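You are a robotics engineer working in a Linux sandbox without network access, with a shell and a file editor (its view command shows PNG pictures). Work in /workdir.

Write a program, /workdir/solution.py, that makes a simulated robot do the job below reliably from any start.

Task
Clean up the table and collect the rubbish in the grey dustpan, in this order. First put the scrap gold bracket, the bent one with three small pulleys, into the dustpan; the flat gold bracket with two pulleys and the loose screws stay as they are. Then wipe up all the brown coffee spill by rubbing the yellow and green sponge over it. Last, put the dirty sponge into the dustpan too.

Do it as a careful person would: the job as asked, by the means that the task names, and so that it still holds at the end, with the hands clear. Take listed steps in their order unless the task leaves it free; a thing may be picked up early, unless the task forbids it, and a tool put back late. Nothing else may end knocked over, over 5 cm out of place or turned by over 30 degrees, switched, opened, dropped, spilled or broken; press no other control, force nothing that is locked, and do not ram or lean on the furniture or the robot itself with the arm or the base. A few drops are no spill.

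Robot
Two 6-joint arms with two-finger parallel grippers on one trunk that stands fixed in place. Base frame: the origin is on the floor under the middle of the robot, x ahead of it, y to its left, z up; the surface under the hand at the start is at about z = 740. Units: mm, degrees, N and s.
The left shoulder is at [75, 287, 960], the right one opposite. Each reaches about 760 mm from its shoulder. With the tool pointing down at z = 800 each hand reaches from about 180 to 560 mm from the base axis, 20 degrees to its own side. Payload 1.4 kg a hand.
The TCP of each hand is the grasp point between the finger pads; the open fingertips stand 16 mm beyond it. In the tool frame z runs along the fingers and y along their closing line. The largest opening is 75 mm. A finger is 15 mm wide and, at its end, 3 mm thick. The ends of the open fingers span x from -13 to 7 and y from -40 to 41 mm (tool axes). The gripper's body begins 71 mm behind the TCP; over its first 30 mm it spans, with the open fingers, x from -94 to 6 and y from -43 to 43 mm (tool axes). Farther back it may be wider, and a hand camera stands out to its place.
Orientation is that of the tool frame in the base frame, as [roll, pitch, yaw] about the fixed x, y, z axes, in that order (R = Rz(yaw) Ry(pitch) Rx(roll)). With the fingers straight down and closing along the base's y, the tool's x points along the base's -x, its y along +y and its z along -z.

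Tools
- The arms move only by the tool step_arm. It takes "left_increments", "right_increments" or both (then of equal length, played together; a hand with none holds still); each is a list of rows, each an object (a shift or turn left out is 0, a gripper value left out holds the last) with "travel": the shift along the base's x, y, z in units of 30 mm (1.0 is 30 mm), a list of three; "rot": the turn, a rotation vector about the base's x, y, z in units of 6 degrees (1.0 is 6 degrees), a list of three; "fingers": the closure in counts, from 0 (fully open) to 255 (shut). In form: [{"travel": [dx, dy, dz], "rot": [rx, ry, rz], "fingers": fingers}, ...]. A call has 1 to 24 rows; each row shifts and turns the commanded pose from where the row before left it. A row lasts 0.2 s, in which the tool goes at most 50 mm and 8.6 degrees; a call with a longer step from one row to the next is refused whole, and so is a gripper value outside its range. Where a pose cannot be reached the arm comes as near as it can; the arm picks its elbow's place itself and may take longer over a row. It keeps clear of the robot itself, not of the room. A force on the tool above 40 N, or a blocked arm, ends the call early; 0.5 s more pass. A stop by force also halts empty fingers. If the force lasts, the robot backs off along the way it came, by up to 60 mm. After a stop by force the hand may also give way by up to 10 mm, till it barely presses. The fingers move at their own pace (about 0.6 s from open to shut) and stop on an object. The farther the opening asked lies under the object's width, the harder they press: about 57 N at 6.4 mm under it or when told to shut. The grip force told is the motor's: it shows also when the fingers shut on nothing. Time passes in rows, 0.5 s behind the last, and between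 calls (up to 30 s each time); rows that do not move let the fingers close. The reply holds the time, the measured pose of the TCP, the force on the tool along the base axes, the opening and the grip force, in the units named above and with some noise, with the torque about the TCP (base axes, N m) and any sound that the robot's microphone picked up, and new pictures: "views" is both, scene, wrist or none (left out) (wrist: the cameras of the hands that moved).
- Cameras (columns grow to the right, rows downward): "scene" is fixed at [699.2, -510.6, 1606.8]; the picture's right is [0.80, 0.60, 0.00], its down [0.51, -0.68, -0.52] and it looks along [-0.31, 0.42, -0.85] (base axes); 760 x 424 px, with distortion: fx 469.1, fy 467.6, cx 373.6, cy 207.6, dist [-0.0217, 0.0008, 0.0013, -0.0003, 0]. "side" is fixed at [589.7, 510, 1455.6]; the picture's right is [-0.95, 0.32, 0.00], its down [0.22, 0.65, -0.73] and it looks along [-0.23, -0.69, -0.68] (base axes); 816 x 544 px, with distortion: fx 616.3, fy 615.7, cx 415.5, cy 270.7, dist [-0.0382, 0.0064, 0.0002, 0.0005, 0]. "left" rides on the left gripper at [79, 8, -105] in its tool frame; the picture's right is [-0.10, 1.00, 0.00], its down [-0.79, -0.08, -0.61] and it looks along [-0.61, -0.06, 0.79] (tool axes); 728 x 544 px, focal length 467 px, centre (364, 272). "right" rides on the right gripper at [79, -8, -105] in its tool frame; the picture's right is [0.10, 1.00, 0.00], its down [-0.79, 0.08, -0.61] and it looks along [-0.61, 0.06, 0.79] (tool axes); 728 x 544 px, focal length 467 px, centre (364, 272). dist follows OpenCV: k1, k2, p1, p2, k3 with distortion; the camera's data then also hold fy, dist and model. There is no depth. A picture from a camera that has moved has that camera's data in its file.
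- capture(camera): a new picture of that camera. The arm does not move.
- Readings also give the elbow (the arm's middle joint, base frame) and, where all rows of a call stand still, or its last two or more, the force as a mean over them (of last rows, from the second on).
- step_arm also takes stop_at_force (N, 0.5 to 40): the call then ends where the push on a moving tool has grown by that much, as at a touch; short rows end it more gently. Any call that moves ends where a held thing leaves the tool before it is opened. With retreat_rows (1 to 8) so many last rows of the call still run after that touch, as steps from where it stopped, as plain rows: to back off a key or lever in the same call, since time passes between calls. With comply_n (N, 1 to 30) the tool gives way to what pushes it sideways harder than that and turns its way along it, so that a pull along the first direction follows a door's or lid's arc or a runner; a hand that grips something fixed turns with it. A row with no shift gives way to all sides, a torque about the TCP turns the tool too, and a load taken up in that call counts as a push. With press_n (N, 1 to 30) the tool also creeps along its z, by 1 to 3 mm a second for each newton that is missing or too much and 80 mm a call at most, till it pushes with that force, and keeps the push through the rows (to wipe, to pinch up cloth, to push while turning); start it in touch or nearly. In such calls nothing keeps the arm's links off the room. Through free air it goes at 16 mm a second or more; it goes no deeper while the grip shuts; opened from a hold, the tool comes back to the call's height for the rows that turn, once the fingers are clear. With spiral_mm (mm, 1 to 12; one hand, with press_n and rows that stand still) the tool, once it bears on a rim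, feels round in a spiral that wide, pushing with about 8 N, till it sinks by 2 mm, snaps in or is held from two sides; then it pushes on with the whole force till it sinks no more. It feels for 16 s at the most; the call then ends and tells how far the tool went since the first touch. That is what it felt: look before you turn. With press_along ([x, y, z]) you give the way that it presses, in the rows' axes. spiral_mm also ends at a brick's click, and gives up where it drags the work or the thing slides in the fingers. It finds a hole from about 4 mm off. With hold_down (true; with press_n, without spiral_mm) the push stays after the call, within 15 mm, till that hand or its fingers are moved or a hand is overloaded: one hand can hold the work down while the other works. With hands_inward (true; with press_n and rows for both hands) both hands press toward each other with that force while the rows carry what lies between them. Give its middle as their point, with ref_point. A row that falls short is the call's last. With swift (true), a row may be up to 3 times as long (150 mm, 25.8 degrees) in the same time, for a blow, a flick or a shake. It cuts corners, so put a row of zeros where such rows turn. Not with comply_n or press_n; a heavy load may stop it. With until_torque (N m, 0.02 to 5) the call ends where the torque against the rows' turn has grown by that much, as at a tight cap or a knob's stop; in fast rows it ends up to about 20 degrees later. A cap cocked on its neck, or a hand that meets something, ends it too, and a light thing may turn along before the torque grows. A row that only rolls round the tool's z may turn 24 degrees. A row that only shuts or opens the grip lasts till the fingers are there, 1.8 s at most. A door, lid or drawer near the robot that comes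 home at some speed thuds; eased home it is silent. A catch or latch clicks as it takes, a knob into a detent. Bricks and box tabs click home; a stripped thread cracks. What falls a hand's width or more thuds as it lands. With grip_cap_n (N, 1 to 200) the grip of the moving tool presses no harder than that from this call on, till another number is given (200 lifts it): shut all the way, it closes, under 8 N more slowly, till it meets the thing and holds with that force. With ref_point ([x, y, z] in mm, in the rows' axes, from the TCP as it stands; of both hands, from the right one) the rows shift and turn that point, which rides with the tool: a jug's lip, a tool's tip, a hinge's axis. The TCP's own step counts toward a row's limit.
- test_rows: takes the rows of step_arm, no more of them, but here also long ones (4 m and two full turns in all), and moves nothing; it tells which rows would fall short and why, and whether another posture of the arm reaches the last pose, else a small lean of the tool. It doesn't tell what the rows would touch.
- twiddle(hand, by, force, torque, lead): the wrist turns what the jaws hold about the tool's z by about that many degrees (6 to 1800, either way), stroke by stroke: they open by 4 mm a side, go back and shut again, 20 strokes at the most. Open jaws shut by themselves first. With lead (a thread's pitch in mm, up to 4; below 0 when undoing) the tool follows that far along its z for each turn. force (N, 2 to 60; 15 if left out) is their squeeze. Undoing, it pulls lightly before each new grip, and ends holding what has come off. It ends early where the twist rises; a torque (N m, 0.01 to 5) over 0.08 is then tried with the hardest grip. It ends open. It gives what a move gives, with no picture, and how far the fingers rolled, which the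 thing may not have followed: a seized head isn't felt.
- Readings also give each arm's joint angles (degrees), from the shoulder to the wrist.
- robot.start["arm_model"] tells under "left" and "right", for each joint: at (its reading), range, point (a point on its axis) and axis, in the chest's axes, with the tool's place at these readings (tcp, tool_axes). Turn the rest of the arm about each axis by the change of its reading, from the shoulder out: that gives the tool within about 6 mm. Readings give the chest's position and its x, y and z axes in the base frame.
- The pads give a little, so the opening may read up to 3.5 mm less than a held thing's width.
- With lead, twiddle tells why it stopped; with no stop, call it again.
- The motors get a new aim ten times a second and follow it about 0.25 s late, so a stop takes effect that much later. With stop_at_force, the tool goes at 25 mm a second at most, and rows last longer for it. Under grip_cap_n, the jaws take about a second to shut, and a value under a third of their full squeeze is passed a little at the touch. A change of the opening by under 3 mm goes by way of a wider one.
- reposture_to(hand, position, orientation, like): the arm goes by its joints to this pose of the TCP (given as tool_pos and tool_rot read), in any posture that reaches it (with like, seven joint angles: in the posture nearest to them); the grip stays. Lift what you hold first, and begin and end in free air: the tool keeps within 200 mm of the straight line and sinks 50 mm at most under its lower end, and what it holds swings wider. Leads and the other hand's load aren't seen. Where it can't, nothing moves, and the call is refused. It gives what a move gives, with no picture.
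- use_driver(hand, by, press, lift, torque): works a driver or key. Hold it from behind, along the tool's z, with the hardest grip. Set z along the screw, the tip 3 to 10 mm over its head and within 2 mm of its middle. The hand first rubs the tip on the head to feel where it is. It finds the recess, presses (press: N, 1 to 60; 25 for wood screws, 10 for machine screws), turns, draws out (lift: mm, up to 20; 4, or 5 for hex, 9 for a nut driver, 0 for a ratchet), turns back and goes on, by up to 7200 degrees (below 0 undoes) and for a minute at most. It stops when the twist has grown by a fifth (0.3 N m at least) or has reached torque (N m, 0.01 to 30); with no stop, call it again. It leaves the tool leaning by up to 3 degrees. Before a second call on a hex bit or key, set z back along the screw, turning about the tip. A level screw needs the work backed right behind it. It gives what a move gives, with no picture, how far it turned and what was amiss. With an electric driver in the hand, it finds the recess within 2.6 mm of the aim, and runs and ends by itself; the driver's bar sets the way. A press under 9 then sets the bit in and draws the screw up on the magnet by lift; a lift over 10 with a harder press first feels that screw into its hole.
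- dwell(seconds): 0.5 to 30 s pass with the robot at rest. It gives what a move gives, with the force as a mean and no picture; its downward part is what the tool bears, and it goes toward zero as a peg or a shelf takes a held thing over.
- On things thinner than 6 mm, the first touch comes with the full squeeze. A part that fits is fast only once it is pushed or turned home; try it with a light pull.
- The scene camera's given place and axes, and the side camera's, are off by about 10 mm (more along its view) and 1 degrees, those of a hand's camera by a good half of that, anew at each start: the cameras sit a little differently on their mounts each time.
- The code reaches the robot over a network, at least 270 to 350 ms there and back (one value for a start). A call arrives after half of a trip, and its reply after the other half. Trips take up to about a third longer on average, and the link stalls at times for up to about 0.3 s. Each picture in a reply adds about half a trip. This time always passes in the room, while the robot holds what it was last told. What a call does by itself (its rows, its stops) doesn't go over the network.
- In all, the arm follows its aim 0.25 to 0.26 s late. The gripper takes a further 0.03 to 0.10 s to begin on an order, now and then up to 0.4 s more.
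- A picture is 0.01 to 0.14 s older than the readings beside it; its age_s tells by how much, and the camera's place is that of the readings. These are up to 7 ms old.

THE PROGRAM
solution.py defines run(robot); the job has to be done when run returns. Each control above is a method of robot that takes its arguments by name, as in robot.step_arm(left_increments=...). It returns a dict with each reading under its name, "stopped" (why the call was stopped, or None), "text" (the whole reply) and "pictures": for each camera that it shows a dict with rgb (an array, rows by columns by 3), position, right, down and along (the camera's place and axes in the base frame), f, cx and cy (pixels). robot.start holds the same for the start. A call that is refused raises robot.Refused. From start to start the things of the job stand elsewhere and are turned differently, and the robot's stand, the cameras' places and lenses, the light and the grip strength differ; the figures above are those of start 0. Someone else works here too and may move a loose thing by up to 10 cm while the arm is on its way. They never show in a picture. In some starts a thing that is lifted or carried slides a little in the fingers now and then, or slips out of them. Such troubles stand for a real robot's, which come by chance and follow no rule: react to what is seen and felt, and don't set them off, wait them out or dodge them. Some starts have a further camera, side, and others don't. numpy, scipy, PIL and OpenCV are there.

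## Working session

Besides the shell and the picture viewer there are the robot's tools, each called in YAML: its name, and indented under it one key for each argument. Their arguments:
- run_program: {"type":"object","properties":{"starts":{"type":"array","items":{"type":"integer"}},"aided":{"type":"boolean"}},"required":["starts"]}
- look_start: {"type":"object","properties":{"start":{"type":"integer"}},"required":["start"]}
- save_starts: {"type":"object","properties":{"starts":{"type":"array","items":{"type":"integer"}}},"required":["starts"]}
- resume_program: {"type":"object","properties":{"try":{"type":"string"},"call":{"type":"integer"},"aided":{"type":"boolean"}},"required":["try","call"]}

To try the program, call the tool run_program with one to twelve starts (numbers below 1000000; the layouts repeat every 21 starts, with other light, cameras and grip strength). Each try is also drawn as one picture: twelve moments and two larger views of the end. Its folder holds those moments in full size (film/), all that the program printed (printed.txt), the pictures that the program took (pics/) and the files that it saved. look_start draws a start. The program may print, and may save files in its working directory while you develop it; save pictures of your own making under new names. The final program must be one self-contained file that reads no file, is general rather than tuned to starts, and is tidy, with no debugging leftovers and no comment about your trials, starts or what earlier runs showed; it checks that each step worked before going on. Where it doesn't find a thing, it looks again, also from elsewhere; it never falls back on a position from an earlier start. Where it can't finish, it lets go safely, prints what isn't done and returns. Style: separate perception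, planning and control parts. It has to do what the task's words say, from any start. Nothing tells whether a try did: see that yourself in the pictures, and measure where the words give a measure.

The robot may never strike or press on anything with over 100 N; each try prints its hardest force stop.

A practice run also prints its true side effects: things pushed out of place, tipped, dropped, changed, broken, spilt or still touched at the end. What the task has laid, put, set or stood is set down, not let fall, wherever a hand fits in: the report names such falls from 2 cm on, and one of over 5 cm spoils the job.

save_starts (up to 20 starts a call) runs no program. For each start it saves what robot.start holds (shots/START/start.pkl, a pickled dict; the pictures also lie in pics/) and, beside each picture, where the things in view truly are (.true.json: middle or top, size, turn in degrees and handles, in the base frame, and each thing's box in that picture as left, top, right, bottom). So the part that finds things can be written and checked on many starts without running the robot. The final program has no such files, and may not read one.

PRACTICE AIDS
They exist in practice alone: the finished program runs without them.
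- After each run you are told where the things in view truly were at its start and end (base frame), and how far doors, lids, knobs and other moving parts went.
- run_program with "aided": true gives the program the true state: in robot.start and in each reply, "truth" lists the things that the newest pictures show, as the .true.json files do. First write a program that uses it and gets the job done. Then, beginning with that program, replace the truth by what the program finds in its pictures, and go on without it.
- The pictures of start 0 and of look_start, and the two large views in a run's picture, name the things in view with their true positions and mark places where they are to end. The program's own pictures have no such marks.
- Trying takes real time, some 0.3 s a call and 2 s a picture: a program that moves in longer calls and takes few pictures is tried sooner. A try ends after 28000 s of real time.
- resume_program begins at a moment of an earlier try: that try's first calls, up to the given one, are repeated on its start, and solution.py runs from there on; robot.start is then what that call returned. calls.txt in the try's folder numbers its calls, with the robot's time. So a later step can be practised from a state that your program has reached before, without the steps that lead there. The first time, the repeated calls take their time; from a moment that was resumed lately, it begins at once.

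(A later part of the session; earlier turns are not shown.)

```bash
cd /workdir/dev; cat p0.py p1.py
```

```text
"""Cleans up a workbench with a two-armed robot.

The bent three-pulley bracket goes into the dustpan, the coffee is rubbed up with the sponge, and
the sponge follows the bracket. Units are mm, degrees and N, in the robot's base frame.
"""
from contextlib import suppress
from dataclasses import dataclass, replace
from typing import Callable

import cv2
import numpy as np
from scipy.ndimage import maximum_filter1d
from scipy.optimize import least_squares, minimize
from scipy.spatial.transform import Rotation

TABLE_Z = 740.0
WORK_LOW, WORK_HIGH = np.array([220.0, -640.0]), np.array([790.0, 520.0])
UP = np.array([0.0, 0.0, 1.0])
LEVEL = np.array([1.0, 1.0, 0.0])

# The arm's links, and places on the hand in tool axes.
SHOULDER_OFFSET, UPPER_ARM, FOREARM, WRIST_LINK = 20.0, 264.0, 252.3, 74.0
FINGERS_DOWN = np.diag([-1.0, 1.0, -1.0])
WRIST = np.array([-44.3, 0.0, -166.0])
PAD_MIDDLE = np.array([-4.0, 0.0, 4.0])
OPEN_FINGERTIPS = np.array([[8.0, -40.0, 16.0], [8.0, 40.0, 16.0]])
FULL_OPENING = 75.0
# Cuts through a finger: z, least x, greatest x, thickness.
FINGER_CUTS = np.array([[-64, -92, 9, 28], [-46, -92, 9, 26], [-20, -38, 8, 15], [16, -12, 7, 3]])

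SPONGE_SIZE = (94.0, 64.0, 32.0)
SPONGE_CORNER = 7.5
BRACKET_SIZE = (56.0, 28.0, 27.0)
# The bent bracket's outline is wider than this, the flat one's slimmer.
BENT_WIDTH = 21.0
CLUTTER_HEIGHT = 22.0

# The dustpan in its own axes: x runs from the handle to the lip, z up from the table.
PAN_FRONT, PAN_LIP, PAN_SLOPE, PAN_BACK, PAN_HANDLE = 171.0, 129.0, 8.0, -43.0, -171.0
PAN_HALF_WIDTH, PAN_HANDLE_HALF_WIDTH = 121.0, 12.0
PAN_FLOOR, PAN_WALL, PAN_HANDLE_BOTTOM, PAN_HANDLE_TOP = 3.0, 55.0, 41.0, 64.0

# The slopes of the closing line that a grasp may have.
SLANTS = (0, -8, 8, -16, 16)
HOVER_CLEARANCE = 20.0
TRAVEL_CLEARANCE = 25.0
WIPE_OVERLAP = 16.0
# How far under the table's surface the soft arm is aimed while it rubs.
WIPE_DEPTH = 12.0
GRIP_FORCE = 25.0
ROWS_PER_CALL = 24
ATTEMPTS = 8


# --------------------------------------------------------------------------------------------------
# Geometry
# --------------------------------------------------------------------------------------------------

def turn(axes, angles):
    """Rotation matrices for angles about moving axes, such as "ZXY"."""
    return Rotation.from_euler(axes, angles, degrees=True).as_matrix()


def turn_by(vector):
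    return Rotation.from_rotvec(vector, degrees=True).as_matrix()


def heading(yaw):
    return np.array([np.cos(np.radians(yaw)), np.sin(np.radians(yaw)), 0.0])


def apart(a, b):
    """The distance between places as seen from above."""
    return np.linalg.norm(np.asarray(a)[..., :2] - np.asarray(b)[..., :2], axis=-1)


def nearest(things, place):
    return min(things, key=lambda thing: apart(thing.centre, place), default=None)


def skew(a, b):
    """The signed angle between two lines, given by their directions."""
    return (a - b + 90) % 180 - 90


def at_height(point, z):
    return np.array([point[0], point[1], z], float)


def combinations(*values):
    return np.stack(np.meshgrid(*values, indexing="ij"), -1).reshape(-1, len(values)).astype(float)


def in_work_area(point):
    return bool(np.all(point[:2] > WORK_LOW) and np.all(point[:2] < WORK_HIGH))


def flat_area(points):
    return cv2.contourArea(np.float32(points[:, :2]))


def flat_hull(points):
    return points[cv2.convexHull(np.float32(points[:, :2]), returnPoints=False)[:, 0]]


class Grid:
    """A top-down raster of a part of the table: rows run along x, columns along y."""

    def __init__(self, low, high, cell):
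        self.low, self.cell = np.asarray(low, float), cell
        self.shape = tuple(np.ceil((high - self.low) / cell).astype(int))
        self.xy = self.low + cell * np.moveaxis(np.indices(self.shape), 0, -1)

    def points(self, z=TABLE_Z):
        return np.dstack([self.xy, np.full(self.shape, z)])

    def sample(self, layer, points):
        index = np.rint((points[..., :2] - self.low) / self.cell).astype(int)
        index = np.clip(index, 0, np.array(self.shape) - 1)
        return layer[index[..., 0], index[..., 1]]


BENCH = Grid(WORK_LOW, WORK_HIGH, 2.5)


@dataclass
class Pose:
    """A pose of the tool, or a stack of them."""

    position: np.ndarray
    rotation: np.ndarray

    def __getitem__(self, index):
        return Pose(self.position[index], self.rotation[index])

    def shifted(self, shift):
        return Pose(self.position + shift, self.rotation)

    def turned(self, rotation, about):
        return Pose(about + rotation @ (self.position - about), rotation @ self.rotation)

    def drawn_back(self, height):
        """Moved back along the fingers until it stands that much higher."""
        return self.shifted(self.rotation[..., 2] * height / self.rotation[..., 2:, 2])

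    def to_base(self, points):
        return self.position[..., None, :] + points @ np.swapaxes(self.rotation, -1, -2)

    def to_tool(self, points):
        return (points - self.position) @ self.rotation

    def way_to(self, other):
        """The shift and the rotation vector that lead to another pose."""
        rotation = Rotation.from_matrix(other.rotation @ self.rotation.T)
        return other.position - self.position, rotation.as_rotvec(degrees=True)


@dataclass
class Thing:
    """An upright box round something seen; yaw is the direction of its length."""

    centre: np.ndarray
    yaw: float
    size: tuple
    whole: bool = True

    def points(self, count=2):
        unit = combinations(*[np.linspace(-0.5, 0.5, count)] * 2, [-0.5, 0.5])
        return self.centre + (unit * self.size) @ turn("Z", self.yaw).T

    def inside(self, points):
        """How far places lie within its outline; negative outside."""
        local = (points - self.centre) @ turn("Z", self.yaw)
        return np.min(np.array(self.size[:2]) / 2 - np.abs(local[..., :2]), axis=-1)


@dataclass
class Spill:
    centre: np.ndarray
    outline: np.ndarray
    whole: bool


@dataclass
class Dustpan:
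    origin: np.ndarray
    yaw: float

    def to_base(self, points):
        return self.origin + np.asarray(points, float) @ turn("Z", self.yaw).T

    def to_own(self, points):
        return (points - self.origin) @ turn("Z", self.yaw)

    def holds(self, point):
        x, y, _ = self.to_own(point)
        return PAN_BACK < x < PAN_LIP and abs(y) < PAN_HALF_WIDTH

    def stands_like(self, other):
        return apart(self.parts()[0], other.parts()[0]).mean() < 20

    def parts(self):
        """The corners of its body, its handle and its lip."""
        sides = (-PAN_HALF_WIDTH, PAN_HALF_WIDTH)
        profile = ((PAN_FRONT, 0), (PAN_SLOPE, PAN_WALL), (PAN_BACK, PAN_WALL), (PAN_BACK, 0))
        body = [(x, y, z) for x, z in profile for y in sides]
        ends = ((PAN_BACK, PAN_HANDLE_BOTTOM + 7), (PAN_HANDLE, PAN_HANDLE_TOP - 7))
        handle = [(x, y * PAN_HANDLE_HALF_WIDTH, z + rise)
                  for x, z in ends for y, rise in ((-1, 0), (1, 0), (0, -7), (0, 7))]
        lip = [(x, y, 1) for x in (PAN_LIP, PAN_FRONT) for y in sides]
        return [self.to_base(part) for part in (body, handle, lip)]

    def heights(self, points, with_handle=True):
        """How far its walls and its handle rise over the table at these places."""
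        own = self.to_own(points)
        x, y = own[..., 0], np.abs(own[..., 1])
        body = (x > PAN_BACK) & (x < PAN_FRONT) & (y < PAN_HALF_WIDTH)
        side = np.interp(x, [PAN_SLOPE, PAN_FRONT], [PAN_WALL, PAN_FLOOR])
        handle = (x > PAN_HANDLE) & (x <= PAN_BACK) & (y < PAN_HANDLE_HALF_WIDTH) & with_handle
        parts = [handle, body & (x < PAN_BACK + 12), body & (y > PAN_HALF_WIDTH - 5), body]
        return np.select(parts, [PAN_HANDLE_TOP, PAN_WALL, side, PAN_FLOOR])


def finger_points(opening, side):
    """Points on the faces of one finger, in tool axes."""
    points = []
    for z in (16, 8, 0, -10, -20, -33, -46, -64):
        least, most, thickness = (np.interp(z, FINGER_CUTS[:, 0], cut) for cut in FINGER_CUTS.T[1:])
        across = np.linspace(least, most, 2 + int((most - least) / 14))
        points.append(combinations(across, side * (opening / 2 + np.array([0, thickness])), [z]))
    return np.vstack(points)


def hand_parts(opening):
    """Points on the two fingers, the gripper's body, the wrist and the camera, in tool axes."""
    body = combinations(np.linspace(-94, 8, 4), np.linspace(-66, 66, 5), [-62, -85])
    wrist = combinations([-85, -10], [-40, 40], [-85, -240])
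    camera = np.vstack([combinations([72, 100], [-22, 0, 22], [-100, -128]), [[20, 0, -130]]])
    return [finger_points(opening, -1), finger_points(opening, 1), body, wrist, camera]


def hand_points(opening):
    return np.vstack(hand_parts(opening))


# --------------------------------------------------------------------------------------------------
# Perception
# --------------------------------------------------------------------------------------------------

def disc(radius):
    size = 2 * max(1, int(round(radius))) + 1
    return cv2.getStructuringElement(cv2.MORPH_ELLIPSE, (size, size))


def opened(mask, radius):
    return cv2.morphologyEx(np.uint8(mask), cv2.MORPH_OPEN, disc(radius))


def closed(mask, radius):
    return cv2.morphologyEx(np.uint8(mask), cv2.MORPH_CLOSE, disc(radius))


def grown(mask, radius):
    return cv2.dilate(np.uint8(mask), disc(radius)) > 0


def picture_axes(picture):
    return np.column_stack([picture["right"], picture["down"], picture["along"]])


class View:
    """A picture with its camera's place, and its colours measured against the table's own."""

    def __init__(self, picture, origin, axes, white=None):
        self.origin, self.axes = np.asarray(origin, float), axes
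        self.focal = np.array([picture["f"], picture.get("fy", picture["f"])])
        self.middle = np.array([picture["cx"], picture["cy"]]) - 0.5
        self.radial = np.asarray(picture.get("dist", (0.0, 0.0)), float)[:2]
        rgb = cv2.GaussianBlur(np.asarray(picture["rgb"], np.float32), (0, 0), 0.8)
        self.visible = np.zeros(rgb.shape[:2], np.uint8)
        self.visible[1:-1, 1:-1] = 1
        table = self._table_colour(rgb)
        self.white = table / table.mean() if white is None else white
        logs = np.log(rgb / self.white + 6).astype(np.float32)
        self.red = logs[..., 0] - logs[..., 1]
        self.yellow = logs[..., 1] - logs[..., 2]
        self.warm = self.red + self.yellow
        self.light = (rgb.mean(axis=2) / table.mean()).astype(np.float32)

    def _table_colour(self, rgb):
        grid = Grid(WORK_LOW, WORK_HIGH, 6.0)
        colours = self.top_down(rgb, grid)[self.top_down(self.visible, grid) > 0]
        if len(colours) < 100:
            colours = rgb[::8, ::8].reshape(-1, 3)
        light = colours.sum(axis=1)
        return np.median(colours[light >= np.median(light)], axis=0) + 1e-3

    def _stretch(self, flat):
        squared = np.minimum(np.sum(flat ** 2, axis=-1, keepdims=True), 2.0)
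        return 1 + self.radial[0] * squared + self.radial[1] * squared ** 2

    def project(self, points):
        local = (np.asarray(points, float) - self.origin) @ self.axes
        flat = local[..., :2] / np.maximum(local[..., 2:], 5.0)
        return flat * self._stretch(flat) * self.focal + self.middle

    def rays(self, pixels):
        flat = bent = (np.asarray(pixels, float) - self.middle) / self.focal
        for _ in range(3):
            flat = bent / self._stretch(flat)
        return np.concatenate([flat, np.ones_like(flat[..., :1])], axis=-1) @ self.axes.T

    def to_plane(self, pixels, z=TABLE_Z):
        rays = self.rays(pixels)
        return self.origin + rays * (z - self.origin[2]) / np.minimum(rays[..., 2:], -1e-3)

    def top_down(self, layer, grid, z=TABLE_Z):
        pixels = self.project(grid.points(z)).astype(np.float32)
        return cv2.remap(layer, pixels[..., 0], pixels[..., 1], cv2.INTER_LINEAR)

    def pixel_size(self, point):
        return (point - self.origin) @ self.axes[:, 2] / self.focal[0]

    def silhouette(self, *parts):
        """A mask of convex parts, each given by its corners."""
        mask = np.zeros_like(self.visible)
        for corners in parts:
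            pixels = np.clip(self.project(corners), -4000, 4000)
            cv2.fillConvexPoly(mask, cv2.convexHull(np.int32(pixels * 4)), 1, shift=2)
        return mask

    def filled(self, outline):
        return cv2.fillPoly(np.zeros_like(self.visible), [outline], 1) > 0

    def hide(self, parts, margin):
        self.visible[grown(self.silhouette(*parts), margin)] = 0

    def outlines(self, mask):
        """The outline of each patch of a mask, and which of its points are true edges."""
        clear = cv2.erode(self.visible, disc(2))
        found, _ = cv2.findContours(np.uint8(mask) & self.visible, cv2.RETR_EXTERNAL,
                                    cv2.CHAIN_APPROX_NONE)
        found = [outline[:, 0] for outline in found if len(outline) >= 12]
        return [(outline, clear[outline[:, 1], outline[:, 0]] > 0) for outline in found]

    def coffee(self):
        return (self.red > 0.2) & (self.yellow > self.red) & (self.yellow < 3.5 * self.red)

    def green(self):
        return (self.red < -0.15) & (self.yellow > 0.08)

    def gold(self):
        return (self.yellow > 0.15) & (np.abs(self.red) < 0.06 + 0.18 * self.yellow)


def principal_box(points, smear):
    """Centre, direction, length and width of an outline that a slanting view has smeared."""
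    moments = cv2.moments(np.float32(points[:, :2]))
    spread = np.array([[moments["mu20"], moments["mu11"]], [moments["mu11"], moments["mu02"]]])
    spread = spread / moments["m00"] - np.outer(smear[:2], smear[:2]) / 16
    yaw = np.degrees(np.arctan2(2 * spread[0, 1], spread[0, 0] - spread[1, 1])) / 2
    axes = turn("Z", yaw)
    local = points @ axes
    length, width, _ = np.sqrt(np.maximum(np.ptp(local, axis=0) ** 2 - (smear @ axes) ** 2, 0))
    return axes @ (local.min(axis=0) + local.max(axis=0)) / 2, yaw, length, width


def find_spills(view):
    """The largest puddle of coffee, together with the smaller ones round it."""
    patches = [(view.to_plane(outline), true.all())
               for outline, true in view.outlines(opened(view.coffee(), 1))]
    patches = [patch for patch in patches if in_work_area(patch[0].mean(axis=0))]
    largest = max((points for points, _ in patches), key=flat_area, default=None)
    if largest is None or flat_area(largest) < 300:
        return []
    patches = [patch for patch in patches if apart(patch[0][::4, None], largest[::4]).min() < 15]
    outline = flat_hull(np.vstack([points for points, _ in patches]))
    moments = cv2.moments(np.float32(outline[:, :2]))
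    centre = np.array([moments["m10"] / moments["m00"], moments["m01"] / moments["m00"], TABLE_Z])
    return [Spill(centre, outline, all(whole for _, whole in patches))]


def find_stains(view, spill):
    """Places round a wiped spill that are still tinted, and the share of it that is in sight."""
    grid = Grid(spill.outline.min(axis=0)[:2] - 50, spill.outline.max(axis=0)[:2] + 50, 1.0)
    wetted = cv2.fillConvexPoly(np.zeros(grid.shape, np.uint8),
                                np.int32((spill.outline[:, :2] - grid.low)[:, ::-1].copy()), 1)
    seen = ~grown(view.top_down(view.visible, grid) == 0, 3)
    if not seen[wetted > 0].any():
        return np.empty((0, 3)), 0.0
    # Shadows are slightly warmer than the lit table; the second term cancels that.
    tint = view.warm + 0.1 * np.log(np.clip(view.light, 0.3, 1.0))
    tint = cv2.GaussianBlur(view.top_down(tint, grid), (0, 0), 1.2)
    tint -= np.median(tint[seen])
    foreign = grown(opened(view.top_down(np.uint8(view.green() | view.gold()), grid), 2), 8)
    film = opened(tint > 0.04, 2) & grown(wetted, 8)
    drops = (tint > 0.12) & (view.top_down(view.red, grid) > 0.07) & grown(wetted, 40)
    return grid.points()[(film | drops) & seen & ~foreign > 0], float(seen[wetted > 0].mean())


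def fit_sponge(view, pixels, size, corner, yaws):
    """Fits a rounded box on the table to edge pixels; gives it and its mean misfit."""
    levels = np.array([view.to_plane(pixels, TABLE_Z + z) for z in np.linspace(1, size[2], 9)])
    core = np.array(size[:2]) / 2 - corner

    def misfit(pose):
        x, y, yaw, swell = pose
        beyond = np.abs((levels - [x, y, 0]) @ turn("Z", yaw))[..., :2] - core
        distance = np.linalg.norm(np.maximum(beyond, 0), axis=-1) + np.minimum(beyond.max(-1), 0)
        return np.append(distance.min(axis=0) - corner - swell, [swell / 2] * (len(pixels) // 4))

    x, y, _ = levels[4].mean(axis=0)
    best = min((least_squares(misfit, [x, y, yaw, 0.0], loss="soft_l1", max_nfev=30)
                for yaw in yaws), key=lambda fit: fit.cost)
    sponge = Thing(at_height(best.x, TABLE_Z + size[2] / 2), best.x[2], size)
    return sponge, float(np.mean(np.abs(best.fun)))


def find_sponges(view, known_yaw=None):
    """Patches with the sponge's colours and shape, lying flat or on a long side; best first."""
    green, yellow = view.green(), view.gold() & (view.yellow > 0.3)
    length, width, height = SPONGE_SIZE
    yaws = (0.0, 45.0, 90.0, 135.0) if known_yaw is None else (known_yaw,)
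    found = []
    for outline, true in view.outlines(opened(closed(green | yellow, 2), 2)):
        points = view.to_plane(outline, TABLE_Z + height / 2)
        middle = points.mean(axis=0)
        if not in_work_area(middle) or not 2500 < flat_area(points) < 25000 or true.sum() < 20:
            continue
        pad = opened(view.filled(outline) & green, 1) > 0
        # The scouring pad's green is a bluish one, though less so in deep shade.
        bluish = view.yellow[pad] < -view.red[pad] * np.interp(view.light[pad], [0.2, 0.3], [1.1, 0.85])
        if pad.any() and bluish.mean() < 0.5:
            continue
        pixels = outline[true][::max(1, true.sum() // 120)]
        flat = fit_sponge(view, pixels, SPONGE_SIZE, SPONGE_CORNER, yaws)
        on_edge = fit_sponge(view, pixels, (length, height, width), 2.0, yaws)
        sponge, misfit = on_edge if on_edge[1] < 0.5 * flat[1] else flat
        mottling = np.std(np.log(view.light[pad])) if pad.any() else 0.2
        if misfit < 6.0:
            found.append((misfit + 10 * mottling, replace(sponge, whole=true.mean() > 0.6)))
    return [sponge for _, sponge in sorted(found, key=lambda pair: pair[0])]


def find_brackets(view, known_yaw=None):
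    """Gold patches of a bracket's size, glints included; the stoutest first.

    With its direction known, a bracket is placed by its near edge, which holds in a grazing view too.
    """
    height = BRACKET_SIZE[2]
    foreign = grown(opened(view.green() | view.coffee(), 1), 3)
    gold = view.gold() & (view.light > 0.08)
    glints = (view.light > 1.3 * cv2.blur(view.light, (41, 41))) & (view.light > 1.15)
    found = []
    for outline, true in view.outlines(opened(closed(gold | glints & grown(gold, 3), 1), 1)):
        points = view.to_plane(outline, TABLE_Z + height / 2)
        if flat_area(points) < 280 or foreign[outline[:, 1], outline[:, 0]].mean() > 0.25:
            continue
        ray = view.rays(outline.mean(axis=0))
        centre, yaw, length, width = principal_box(points, 0.75 * height * ray / ray[2])
        if known_yaw is not None:
            ahead = (centre - view.origin) * LEVEL / apart(centre, view.origin)
            depth = np.linalg.norm(ahead @ turn("Z", known_yaw) * BRACKET_SIZE)
            edge = np.min((view.to_plane(outline, TABLE_Z + 1.5) - centre) @ ahead)
            centre, yaw = centre + (edge + depth / 2) * ahead, known_yaw
        elif flat_area(points) > 3500 or not 35 < length < 120:
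            continue
        if in_work_area(centre) and view.yellow[view.filled(outline)].mean() > 0.19:
            found.append(Thing(centre, yaw, (length, width, height), true.mean() > 0.9))
    return sorted(found, key=lambda thing: -thing.size[1])


def find_dustpans(view, last=None):
    """Matches the dustpan's silhouette to what is bluer than the table, and its lip to the dark.

    Given where it was last seen, it is only followed from there, and may be half hidden.
    """
    warm = cv2.GaussianBlur(view.warm, (0, 0), 1.0)
    known = view.visible * ~(view.green() | view.gold())
    grey = np.float32(np.minimum(np.interp(warm, [-0.3, -0.22, -0.05, -0.02], [-1, 1, 1, -1]),
                                 np.interp(view.light, [0.22, 0.4], [-0.5, 1])) * known)
    black = np.float32(np.minimum(np.interp(warm, [-0.3, -0.2, 0, 0.05], [-1, 2, 2, -1]),
                                  np.interp(view.light, [0.38, 0.6], [1.5, -1])) * known)

    def agreement(pose):
        """The mean agreement and the number of pixels for the body, the handle and the lip."""
        parts = Dustpan(at_height(pose, TABLE_Z), pose[2]).parts()
        body, handle, lip = (view.silhouette(part) & known for part in parts)
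        pairs = ((grey, cv2.subtract(body, lip)), (grey, cv2.subtract(handle, body)), (black, lip))
        return np.array([(cv2.mean(tone, mask)[0], cv2.countNonZero(mask)) for tone, mask in pairs])

    def mismatch(pose):
        return -np.prod(agreement(pose), axis=1) @ [1.0, 2.0, 1.0]

    if last:
        guesses = [np.append(last.origin[:2], last.yaw)]
    else:
        likeness = cv2.blur(view.top_down(grey, BENCH, TABLE_Z + 15).clip(0), (79, 79),
                            borderType=cv2.BORDER_CONSTANT)
        middle = BENCH.xy.reshape(-1, 2)[np.argmax(likeness)]
        guesses = [np.append(middle - (PAN_LIP + PAN_BACK) / 2 * heading(yaw)[:2], yaw)
                   for yaw in range(0, 360, 10)]
        guesses = [min(quarter, key=mismatch) for quarter in np.array_split(guesses, 4)]
    steps = np.vstack([np.zeros(3), np.diag([15.0, 15.0, 8.0])])
    best = min((minimize(mismatch, guess, method="Nelder-Mead",
                         options={"initial_simplex": guess + steps, "xatol": 0.3, "fatol": 5})
                for guess in guesses), key=lambda fit: fit.fun)
    pan = Dustpan(at_height(best.x, TABLE_Z), best.x[2])
    in_sight = view.top_down(view.visible, BENCH)[pan.heights(BENCH.points()) > 0]
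    body, _, lip = agreement(best.x)[:, 0]
    note("pan", pan.origin, pan.yaw, in_sight.sum(), body, lip)  #D
    if not in_sight.size or in_sight.mean() < 0.3 or body < 0.35:
        return []
    return [pan] if last or in_sight.mean() > 0.6 and lip > 0.3 else []


def find_clutter(view, known_parts):
    """Where the bench shows anything but bare table and the known parts, and where it was seen."""
    size = view.pixel_size(view.to_plane(view.middle * [1.0, 0.6]))
    around = cv2.morphologyEx(view.light, cv2.MORPH_CLOSE, disc(np.clip(5 / size, 2, 12)))
    odd = (view.light < 0.7 * around) | (view.light < 0.3) | (np.abs(view.warm) > 0.16)
    seen = (view.visible > 0) & ~grown(view.silhouette(*known_parts), 3 / size)
    spread = max(1, round(BENCH.cell / size))
    share = cv2.blur(np.float32(odd & seen), (spread, spread))
    return view.top_down(share, BENCH, TABLE_Z + 3) > 0.15, view.top_down(view.visible, BENCH) > 0


def find_fingertips(views, expected):
    """The pixels of both open fingertips: the tops of what stays dark in all the views."""
    light = np.max([view.light for view in views], axis=0)
    tips = []
    for column, row in np.int32(expected):
        left, top = column - 70, row - 50
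        dark = np.uint8(light[top:top + 150, left:left + 140] < 0.62)
        _, labels, stats, _ = cv2.connectedComponentsWithStats(dark)
        if len(stats) < 2:
            return None
        rows, columns = np.nonzero(labels == 1 + np.argmax(stats[1:, cv2.CC_STAT_AREA]))
        if rows.min() == 0 or np.sum(rows == rows.min() + 12) > 30:
            return None
        tips.append((left + columns[rows < rows.min() + 4].mean(), top + rows.min() - 0.5))
    return np.array(tips)


@dataclass
class Shot:
    """A hand camera's picture with the tool's pose and opening as they were read."""

    picture: dict
    pose: Pose
    opening: float


class HandEye:
    """Corrects an arm's readings for the tilt and sag of its hand and the seat of its camera."""

    def __init__(self, shot):
        self.mount = shot.pose.to_tool(np.asarray(shot.picture["position"], float))
        self.axes = shot.pose.rotation.T @ picture_axes(shot.picture)
        self.tilt, self.sag, self.white = np.eye(3), 0.0, None

    def corrected(self, pose):
        return Pose(pose.position - self.sag * UP, self.tilt @ pose.rotation)

    def as_read(self, pose):
        return Pose(pose.position + self.sag * UP, self.tilt.T @ pose.rotation)

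    def _camera(self, shot):
        pose = self.corrected(shot.pose)
        return pose.position + pose.rotation @ self.mount, pose.rotation @ self.axes

    def view(self, shot):
        view = View(shot.picture, *self._camera(shot), self.white)
        view.hide(map(self.corrected(shot.pose).to_base, hand_parts(shot.opening)[:3]), 5)
        return view

    def seat_camera(self, shots):
        """Places the camera on the hand so that the open fingertips appear where they are seen."""
        views = [self.view(shot) for shot in shots]
        self.white = np.median([view.white for view in views], axis=0)
        pose = self.corrected(shots[0].pose)
        tips = find_fingertips(views, views[0].project(pose.to_base(OPEN_FINGERTIPS)))
        note("tips", tips)  #D
        if tips is not None:
            rays = views[0].rays(tips) @ pose.rotation
            rays /= rays[:, 2:]
            depth = np.ptp(OPEN_FINGERTIPS[:, 1]) / np.linalg.norm(rays[1] - rays[0])
            mount = OPEN_FINGERTIPS.mean(axis=0) - depth * rays.mean(axis=0)
            note("mount", mount - self.mount)  #D
            if np.linalg.norm(mount - self.mount) < 25:
                self.mount = mount

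    def level(self, shots):
        """Finds the tilt that puts the spill at one place in all the shots, and gives the spill."""
        views = [(shot, self.view(shot)) for shot in shots]
        sightings = [(shot, view, view.project(spill.centre))
                     for shot, view in views for spill in find_spills(view) if spill.whole]
        if len(sightings) < 3:
            return None

        def scatter(tilt):
            self.tilt = turn_by(tilt)
            for shot, view, _ in sightings:
                view.origin, view.axes = self._camera(shot)
            places = np.array([view.to_plane(pixel) for _, view, pixel in sightings])
            return np.append((places - places.mean(axis=0)) / 2.0, tilt / 6.0)

        fit = least_squares(scatter, np.full(3, 0.1))
        scatter(fit.x)
        note("tilt", fit.x, fit.fun * 2)  #D
        return next(iter(find_spills(sightings[-1][1])), None)
```

```bash
cd /workdir/dev; cat p2.py dbg.py
```

```text
# --------------------------------------------------------------------------------------------------
# Planning
# --------------------------------------------------------------------------------------------------

@dataclass(frozen=True)
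class Kind:
    """How one kind of thing is recognised, gripped and laid in the dustpan."""

    name: str
    find: Callable
    least_width: float
    skews: tuple       # allowed angles between the thing's length and the finger pads
    pitches: range     # allowed leans of the fingers about the closing line
    tip_height: float  # of the fingertips over the table while they grip
    squeeze: float     # the opening asked while it is held, as a share of its width
    pan_places: tuple  # offsets from the dustpan's middle line


BRACKET = Kind("bracket", find_brackets, BENT_WIDTH, (0, -12, 12, -24, 24, -36, 36, 80, 90, 100),
               range(-12, 43, 6), 1.0, 0.0, (-62, 62))
SPONGE = Kind("sponge", find_sponges, 0.0, (0,), range(-6, 31, 6), 7.0, 0.56, (-40, -20, 0, 20, 40))


class Reach:
    """The postures of one arm: azimuth, then pitch, swing and roll of the wrist."""

    def __init__(self, base):
        self.base = base

    @staticmethod
    def rotation(azimuth, pitch=0.0, swing=0.0, roll=0.0):
        angles = np.stack(np.broadcast_arrays(azimuth, -pitch, swing, roll), axis=-1)
        return turn("ZYX", angles[..., :3]) @ turn("XYZ", angles[..., 1:] * UP) @ FINGERS_DOWN

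    def azimuth(self, point):
        offset = point - self.base
        return np.degrees(np.arctan2(offset[..., 1], offset[..., 0]))

    def posture(self, pose):
        azimuth = self.azimuth(pose.position + pose.rotation @ WRIST)
        frame = self.rotation(azimuth) @ FINGERS_DOWN
        wrist = np.swapaxes(frame, -1, -2) @ pose.rotation @ FINGERS_DOWN
        pitch, swing, roll = Rotation.from_matrix(wrist).as_euler("YXZ", degrees=True).T
        return np.array([azimuth, -pitch, swing, roll])

    def slack(self, pose):
        """About how many mm are left before the arm is stretched or a joint is at its stop."""
        azimuth, pitch, swing, roll = self.posture(pose)
        wrist = pose.position + pose.rotation @ WRIST
        out = apart(wrist, self.base) - SHOULDER_OFFSET - WRIST_LINK * np.sin(np.radians(pitch))
        up = wrist[..., 2] - self.base[2] + WRIST_LINK * np.cos(np.radians(pitch))
        span = np.hypot(out, up)
        cosine = (span ** 2 + FOREARM ** 2 - UPPER_ARM ** 2) / (2 * span * FOREARM)
        forearm = np.degrees(np.arctan2(up, out) - np.arccos(np.clip(cosine, -1, 1)))
        angles = [69 - np.abs(azimuth), 87 - np.abs(76.2 + forearm - pitch), 75 - np.abs(swing),
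                  116 - np.abs(roll)]
        return np.min([510 - span, out - 120, 3 * np.min(angles, axis=0)], axis=0)

    def strain(self, *poses):
        """The cost of working at these poses; infinite where one is out of reach."""
        slack = np.min([self.slack(pose) for pose in poses], axis=0)
        return np.where(slack < 2, np.inf, np.maximum(30 - slack, 0) ** 2 / 40)

    def drawn_in(self, pose):
        """The pose, moved toward the shoulder if it is out of reach."""
        inward = -heading(self.posture(pose)[0])
        options = (pose.shifted(distance * inward) for distance in range(0, 100, 4))
        return next((option for option in options if self.slack(option) > 0), pose)


class Terrain:
    """How high the things on the bench reach, with sloping margins round them."""

    def __init__(self, pan, clutter, things=(), with_handle=True):
        points = BENCH.points()
        heights = np.where(clutter, CLUTTER_HEIGHT, 0.0)
        if pan is None:
            heights[:] = PAN_HANDLE_TOP
        else:
            walls = pan.heights(points, with_handle)
            heights = np.where(grown(walls > 0, 3), walls, heights)
        for thing in things:
            heights = np.maximum(heights, thing.size[2] * (thing.inside(points) > 0))
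        heights = cv2.dilate(np.float32(heights), disc(1))
        for step in range(10):
            neighbours = disc(1) if step % 2 else np.ones((3, 3), np.uint8)
            heights = np.maximum(heights, cv2.dilate(heights, neighbours) - 2 * BENCH.cell)
        self.heights = heights

    def depth(self, pose, body, least=0.0):
        """How deep points of the tool dip into the terrain, which is taken as at least so high."""
        points = pose.to_base(body)
        heights = np.maximum(BENCH.sample(self.heights, points), least)
        return np.max(TABLE_Z + heights - points[..., 2], axis=-1)


@dataclass
class Grasp:
    """A pose of the hand round a thing that rests on the bench."""

    kind: Kind
    thing: Thing
    pose: Pose
    opening: float
    cost: float = 0.0

    @property
    def squeezed(self):
        return self.kind.squeeze * self.thing.size[1]

    def load(self):
        return self.pose.to_tool(self.thing.points(5))

    def poses_for(self, centres, yaws):
        """The hand's poses when the thing is stood at these places with these directions."""
        turns = turn("XYZ", np.multiply.outer(yaws - self.thing.yaw, UP))
        return self.pose.turned(turns, self.thing.centre).shifted((centres - self.thing.centre) * LEVEL)

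    def moved(self, centre, yaw, cost=0.0):
        thing = replace(self.thing, centre=at_height(centre, self.thing.centre[2]), yaw=yaw)
        return replace(self, thing=thing, pose=self.poses_for(centre, yaw), cost=cost)


def visiting_strain(reach, pose):
    """The cost of coming down to a pose, touching the bench there and leaving again."""
    return reach.strain(pose.shifted(-15 * UP), pose.shifted(25 * UP), pose.drawn_back(70))


def plan_grasps(reach, kind, thing, terrain, failures=()):
    """The grasps that one arm can reach, from the cheapest on; those like a failed one cost more."""
    offset, flip, slant, pitch = combinations(kind.skews, [0, 180], SLANTS, kind.pitches).T
    angles = np.column_stack([thing.yaw + offset + flip, slant, -pitch])
    poses = Pose(np.zeros_like(angles), turn("ZXY", angles) @ FINGERS_DOWN)
    length, width, _ = thing.size
    across = np.hypot(length * np.sin(np.radians(offset)), width * np.cos(np.radians(offset)))
    openings = np.minimum(across + 22, FULL_OPENING)
    costs = 0.007 * pitch ** 2 + 0.05 * slant ** 2 + 0.2 * np.minimum(np.abs(offset), 70)
    poses.position[:] = (thing.centre - poses.rotation @ PAD_MIDDLE) * LEVEL
    for opening in np.unique(openings):
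        chosen, body = openings == opening, hand_points(opening)
        lowest = poses[chosen].to_base(body)[..., 2].min(axis=1)
        poses.position[chosen, 2] = TABLE_Z + kind.tip_height - lowest
        costs[chosen] += np.maximum(terrain.depth(poses[chosen], body) + kind.tip_height, 0)
    costs += visiting_strain(reach, poses)
    for failed in failures:
        alike = np.linalg.norm(poses.rotation - failed.rotation, axis=(1, 2)) < 0.3
        costs += 4.0 * (alike & (apart(poses.position, failed.position) < 20))
    return [Grasp(kind, thing, poses[index], openings[index], costs[index])
            for index in np.argsort(costs) if np.isfinite(costs[index])]


def plan_set_downs(reach, grasp, places, terrain):
    """The ways to stand a held thing at one of the places, from the cheapest on."""
    index, yaws = combinations(range(len(places)), range(-180, 180, 15)).T
    centres = places[np.int32(index)]
    poses = grasp.poses_for(centres, grasp.thing.yaw + yaws)
    body = np.vstack([hand_points(grasp.opening), grasp.load()])
    costs = visiting_strain(reach, poses) + 0.01 * np.abs(reach.posture(poses)[3])
    for stray in [np.zeros(3)] + [14 * heading(yaw) for yaw in range(0, 360, 90)]:
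        costs += 0.3 * np.maximum(terrain.depth(poses.shifted(stray), body) - PAN_FLOOR, 0)
    return [grasp.moved(centres[index], grasp.thing.yaw + yaws[index], costs[index])
            for index in np.argsort(costs)[:60] if np.isfinite(costs[index])]


def pan_places(pan, kind):
    return pan.to_base(combinations([38, 28, 46], kind.pan_places, [0]))


@dataclass
class Wipe:
    stroke_ends: Pose
    cost: float


def plan_wipes(reach, grasp, dirt, terrain, ground):
    """Zigzags that carry the sponge out over all the dirt, from the cheapest on.

    The hand has to clear the terrain; the sponge, which fits under the dustpan's handle, the ground.
    """
    zigzag = combinations([-1, 0, 1], [-1, 1], [0])
    shares = np.linspace(1, 0, 9)
    hand, load = hand_points(grasp.squeezed), grasp.load()
    wipes = []
    for yaw in grasp.thing.yaw + np.arange(-180, 180, 15):
        axes = turn("Z", yaw)
        local = dirt @ axes
        middle = axes @ (local.min(axis=0) + local.max(axis=0)) / 2
        span = np.maximum((np.ptp(local, axis=0) - grasp.thing.size) / 2 + WIPE_OVERLAP, [12, 25, 0])
        ends = middle + (zigzag * span) @ axes.T
        if np.isinf(reach.strain(grasp.poses_for(middle, yaw))):
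            continue
        options = middle + np.multiply.outer(shares, ends - middle)
        poses = grasp.poses_for(options.reshape(-1, 3), np.full(options.size // 3, yaw))
        strains = reach.strain(poses.shifted(-WIPE_DEPTH * UP)).reshape(len(shares), -1)
        depths = np.maximum(terrain.depth(poses, hand), ground.depth(poses, load) - 1)
        free = np.isfinite(strains) & (depths.reshape(strains.shape) <= 0)
        if not free.any(axis=0).all():
            continue
        chosen = free.argmax(axis=0), np.arange(len(ends))
        overlap = np.max([Thing(end, yaw, grasp.thing.size).inside(dirt) for end in options[chosen]], 0)
        poses = grasp.poses_for(options[chosen], np.full(len(ends), yaw))
        cost = (max(WIPE_OVERLAP - overlap.min(), 0) + strains[chosen].max()
                + 0.02 * np.abs(reach.posture(poses)[3]).mean())
        wipes.append(Wipe(poses, cost))
    return sorted(wipes, key=lambda wipe: wipe.cost)


def choose_grasp(grasps, plan_uses):
    """The grasp that is cheapest together with the best use that can be made of it."""
    best = None
    for grasp in grasps[:40]:
        if best is not None and grasp.cost > best.cost - 1:
            break
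        for use in plan_uses(grasp)[:1]:
            if best is None or grasp.cost + use.cost < best.cost:
                best = replace(grasp, cost=grasp.cost + use.cost)
    return best


def plan_look(reach, mount, target, distance, aside=0.0, rolls=(0,)):
    """The steepest pose from which the hand's camera sees a place beyond the fingertips."""
    sight = turn("Y", -22) @ UP + [0, aside, 0]
    pitch, roll, farther = combinations(range(-20, 56, 5), rolls, [0, 40, 80, 140, 220, 320]).T
    rotations = reach.rotation(reach.azimuth(target), pitch, -15 * np.sin(np.radians(roll)), roll)
    offsets = mount + np.outer(distance + farther, sight)
    poses = Pose(target - np.einsum("nij,nj->ni", rotations, offsets), rotations)
    slopes = np.degrees(np.arccos(-(rotations @ sight)[:, 2] / np.linalg.norm(sight)))
    too_low = poses.position[:, 2] < TABLE_Z + 90
    costs = slopes + 0.15 * (farther + np.abs(roll)) + 10 * np.maximum(10 - reach.slack(poses), 0)
    return poses[np.argmin(costs + 500 * too_low)]


def plan_rest(reach):
    position = reach.base + [230, 0.1 * reach.base[1], 20]
    return Pose(position, reach.rotation(reach.azimuth(position)))


def plan_travel(reach, start, goal, body, terrain):
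    """Poses along the straight way to a goal, raised where the terrain requires it."""
    first, last = reach.posture(start), reach.posture(goal)
    count = 2 + int(max(apart(start.position, goal.position) / 20, np.abs(last - first).max() / 7))
    poses = Pose(np.linspace(start.position, goal.position, count),
                 reach.rotation(*np.linspace(first, last, count).T))
    lifts = np.maximum(terrain.depth(poses, body, CLUTTER_HEIGHT) + TRAVEL_CLEARANCE, 0)
    poses = poses.shifted(np.outer(maximum_filter1d(lifts, 5), UP))
    return [reach.drawn_in(poses[index]) for index in range(count)]


def plan_rows(start, poses, stride):
    """Cuts a way into poses that lie no more than one row apart."""
    steps = []
    for pose in poses:
        shift, rotation = start.way_to(pose)
        count = 1 + int(max(np.linalg.norm(shift) / stride, np.linalg.norm(rotation) / 8))
        steps += [Pose(start.position + share * shift, turn_by(share * rotation) @ start.rotation)
                  for share in np.arange(1, count + 1) / count]
        start = pose
    return steps




import os, pickle, time, traceback
np.set_printoptions(precision=1, suppress=True, linewidth=250)
_TR = open('trace.txt', 'w'); _TRUTH = {}; _N = [0, 0]; _LOG = []
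_NAMES = {'bracket': 'three pulley bracket', 'sponge': 'sponge', 'pan': 'dustpan'}
def note(*a):
    print('#', *[round(float(x), 2) if isinstance(x, (float, np.floating)) else x for x in a], file=_TR, flush=True)
def trace(arm, rows, options):
    r = arm.reply; s, w = arm.command.way_to(arm.reading)
    extra = [l for l in r['text'].split('\n') if not l.startswith(('t:', 'left_', 'right_', 'chest', 'truth')) and 'allow a turn' not in l]
    print(_N[1], arm.side[0], 't', r['t'], 'n', len(rows), 'p', arm.reading.position, 'e', s, w, 'f', arm.read('ft_force'), 'w', arm.opening, arm.read('grip_force'), 'sl %.0f' % arm.reach.slack(arm.command), r['stopped'] or '', ' | '.join(extra)[:300], file=_TR, flush=True)
def _save(tag, im):
    _N[0] += 1; cv2.imwrite('d%03d_%s.jpg' % (_N[0], tag), np.ascontiguousarray(im[..., ::-1]))
_vi = View.__init__
def _init(self, picture, *a, **k):
    _vi(self, picture, *a, **k); self.rgb = np.asarray(picture['rgb'], np.uint8)
View.__init__ = _init
def _yaw(t):
    if 'yaw' in t: return t['yaw']
    if 'corners' not in t: return 0
    k = np.array(t['corners'], float); e = max([k[1] - k[0], k[2] - k[1]], key=lambda v: np.hypot(*v[:2])); return np.degrees(np.arctan2(e[1], e[0]))
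def check(name, thing, tag='', view=None, arm=None):
    t = _TRUTH.get(_NAMES[name]); e = ''
    if t and thing is not None:
        c = thing.origin if name == 'pan' else thing.centre
        e = ('err', c - t['centre'], 'yaw', round(float(skew(thing.yaw, _yaw(t)))))
    if t and arm: e = ('in hand', arm.pose.to_tool(np.array(t['centre'])), 'thought', arm.grasp.pose.to_tool(arm.grasp.thing.centre))
    note('check', name, tag, thing and (thing.centre, round(float(thing.yaw)), np.array(getattr(thing, 'size', 0)), bool(getattr(thing, 'whole', 1))), *e)
    if view is not None:
        im = view.rgb.copy(); im[cv2.morphologyEx(view.visible, cv2.MORPH_GRADIENT, disc(1)) > 0] = (0, 90, 255)
        if thing is not None:
            for k in (0, 1): cv2.polylines(im, [np.int32(view.project(thing.points()[np.array([0, 2, 6, 4]) + k]))], True, (255, 0, 0))
        _save(name + '_' + tag.split()[0], im)
def show_grasp(job, arm, g):
    note('plan', arm.side, g.kind.name, 'cost', g.cost, 'at', g.pose.position, 'posture', arm.reach.posture(g.pose), 'zxy', Rotation.from_matrix(g.pose.rotation @ FINGERS_DOWN).as_euler('ZXY', degrees=True), 'thing yaw', g.thing.yaw, 'open', g.opening, 'slack', arm.reach.slack(g.pose))
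    H = job.terrain(without=g.kind).heights; im = cv2.resize(np.dstack([np.uint8(255 - H * 3.5)] * 3), None, fx=2, fy=2)
    for P, col in ((g.pose.to_base(hand_points(g.opening)), None), (g.thing.points(5), (0, 160, 0))):
        for p in P[np.argsort(-P[:, 2])]:
            u = (p[:2] - BENCH.low) / BENCH.cell * 2; h = int(np.clip((p[2] - TABLE_Z) * 4, 0, 255))
            cv2.circle(im, (int(u[1]), int(u[0])), 1, col or (255 - h, 0, h), -1)
    _save('plan', im[::-1, ::-1])
def show_stains(view, spill, stains, share):
    note('stains', len(stains), share); im = view.rgb.copy()
    cv2.polylines(im, [np.int32(view.project(spill.centre + (spill.outline - spill.centre) * 1.3))], True, (0, 0, 255))
    for u in np.int32(view.project(stains[::7])): cv2.circle(im, tuple(map(int, u)), 0, (255, 0, 0))
    _save('stains', im)
class _Robot:
    def __init__(s, r): s.r = r; s.start = r.start; s.Refused = r.Refused; s._t(r.start)
    def _t(s, o):
        for t in o.get('truth') or []: _TRUTH[t['name']] = t
        if o.get('pictures'): _LOG.append((_N[1], {k: v for k, v in o.items() if k != 'text'}))
        _N[1] += 1
        return o
    def step_arm(s, **k): return s._t(s.r.step_arm(**k))
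    def reposture_to(s, **k): note('resync'); return s._t(s.r.reposture_to(**k))
    def capture(s, **k): return s._t(s.r.capture(**k))
ATTEMPTS = 6
def final_look(job):
    try:
        arm = job.arms[1]; view = arm.eye.view(job.shoot(arm, job.spills[arm].centre, 260)); view.hide(job.pan.parts(), 8)
        st, share = find_stains(view, job.spills[arm]); note('final stains', len(st), share); _save('final', view.rgb)
        if len(st): print('FINAL STAINS', len(st))
    except Exception as e: print('final look', repr(e))
_run = run
def run(robot):
    try: _run(_Robot(robot))
    except Exception: traceback.print_exc(file=_TR); raise
    finally:
        _TR.flush()
        for _, o in _LOG: o['pictures'] = {n: dict(c, rgb=cv2.imencode('.png', np.asarray(c['rgb']))[1]) for n, c in o['pictures'].items()}
        pickle.dump(_LOG, open('log.pkl', 'wb'))
```

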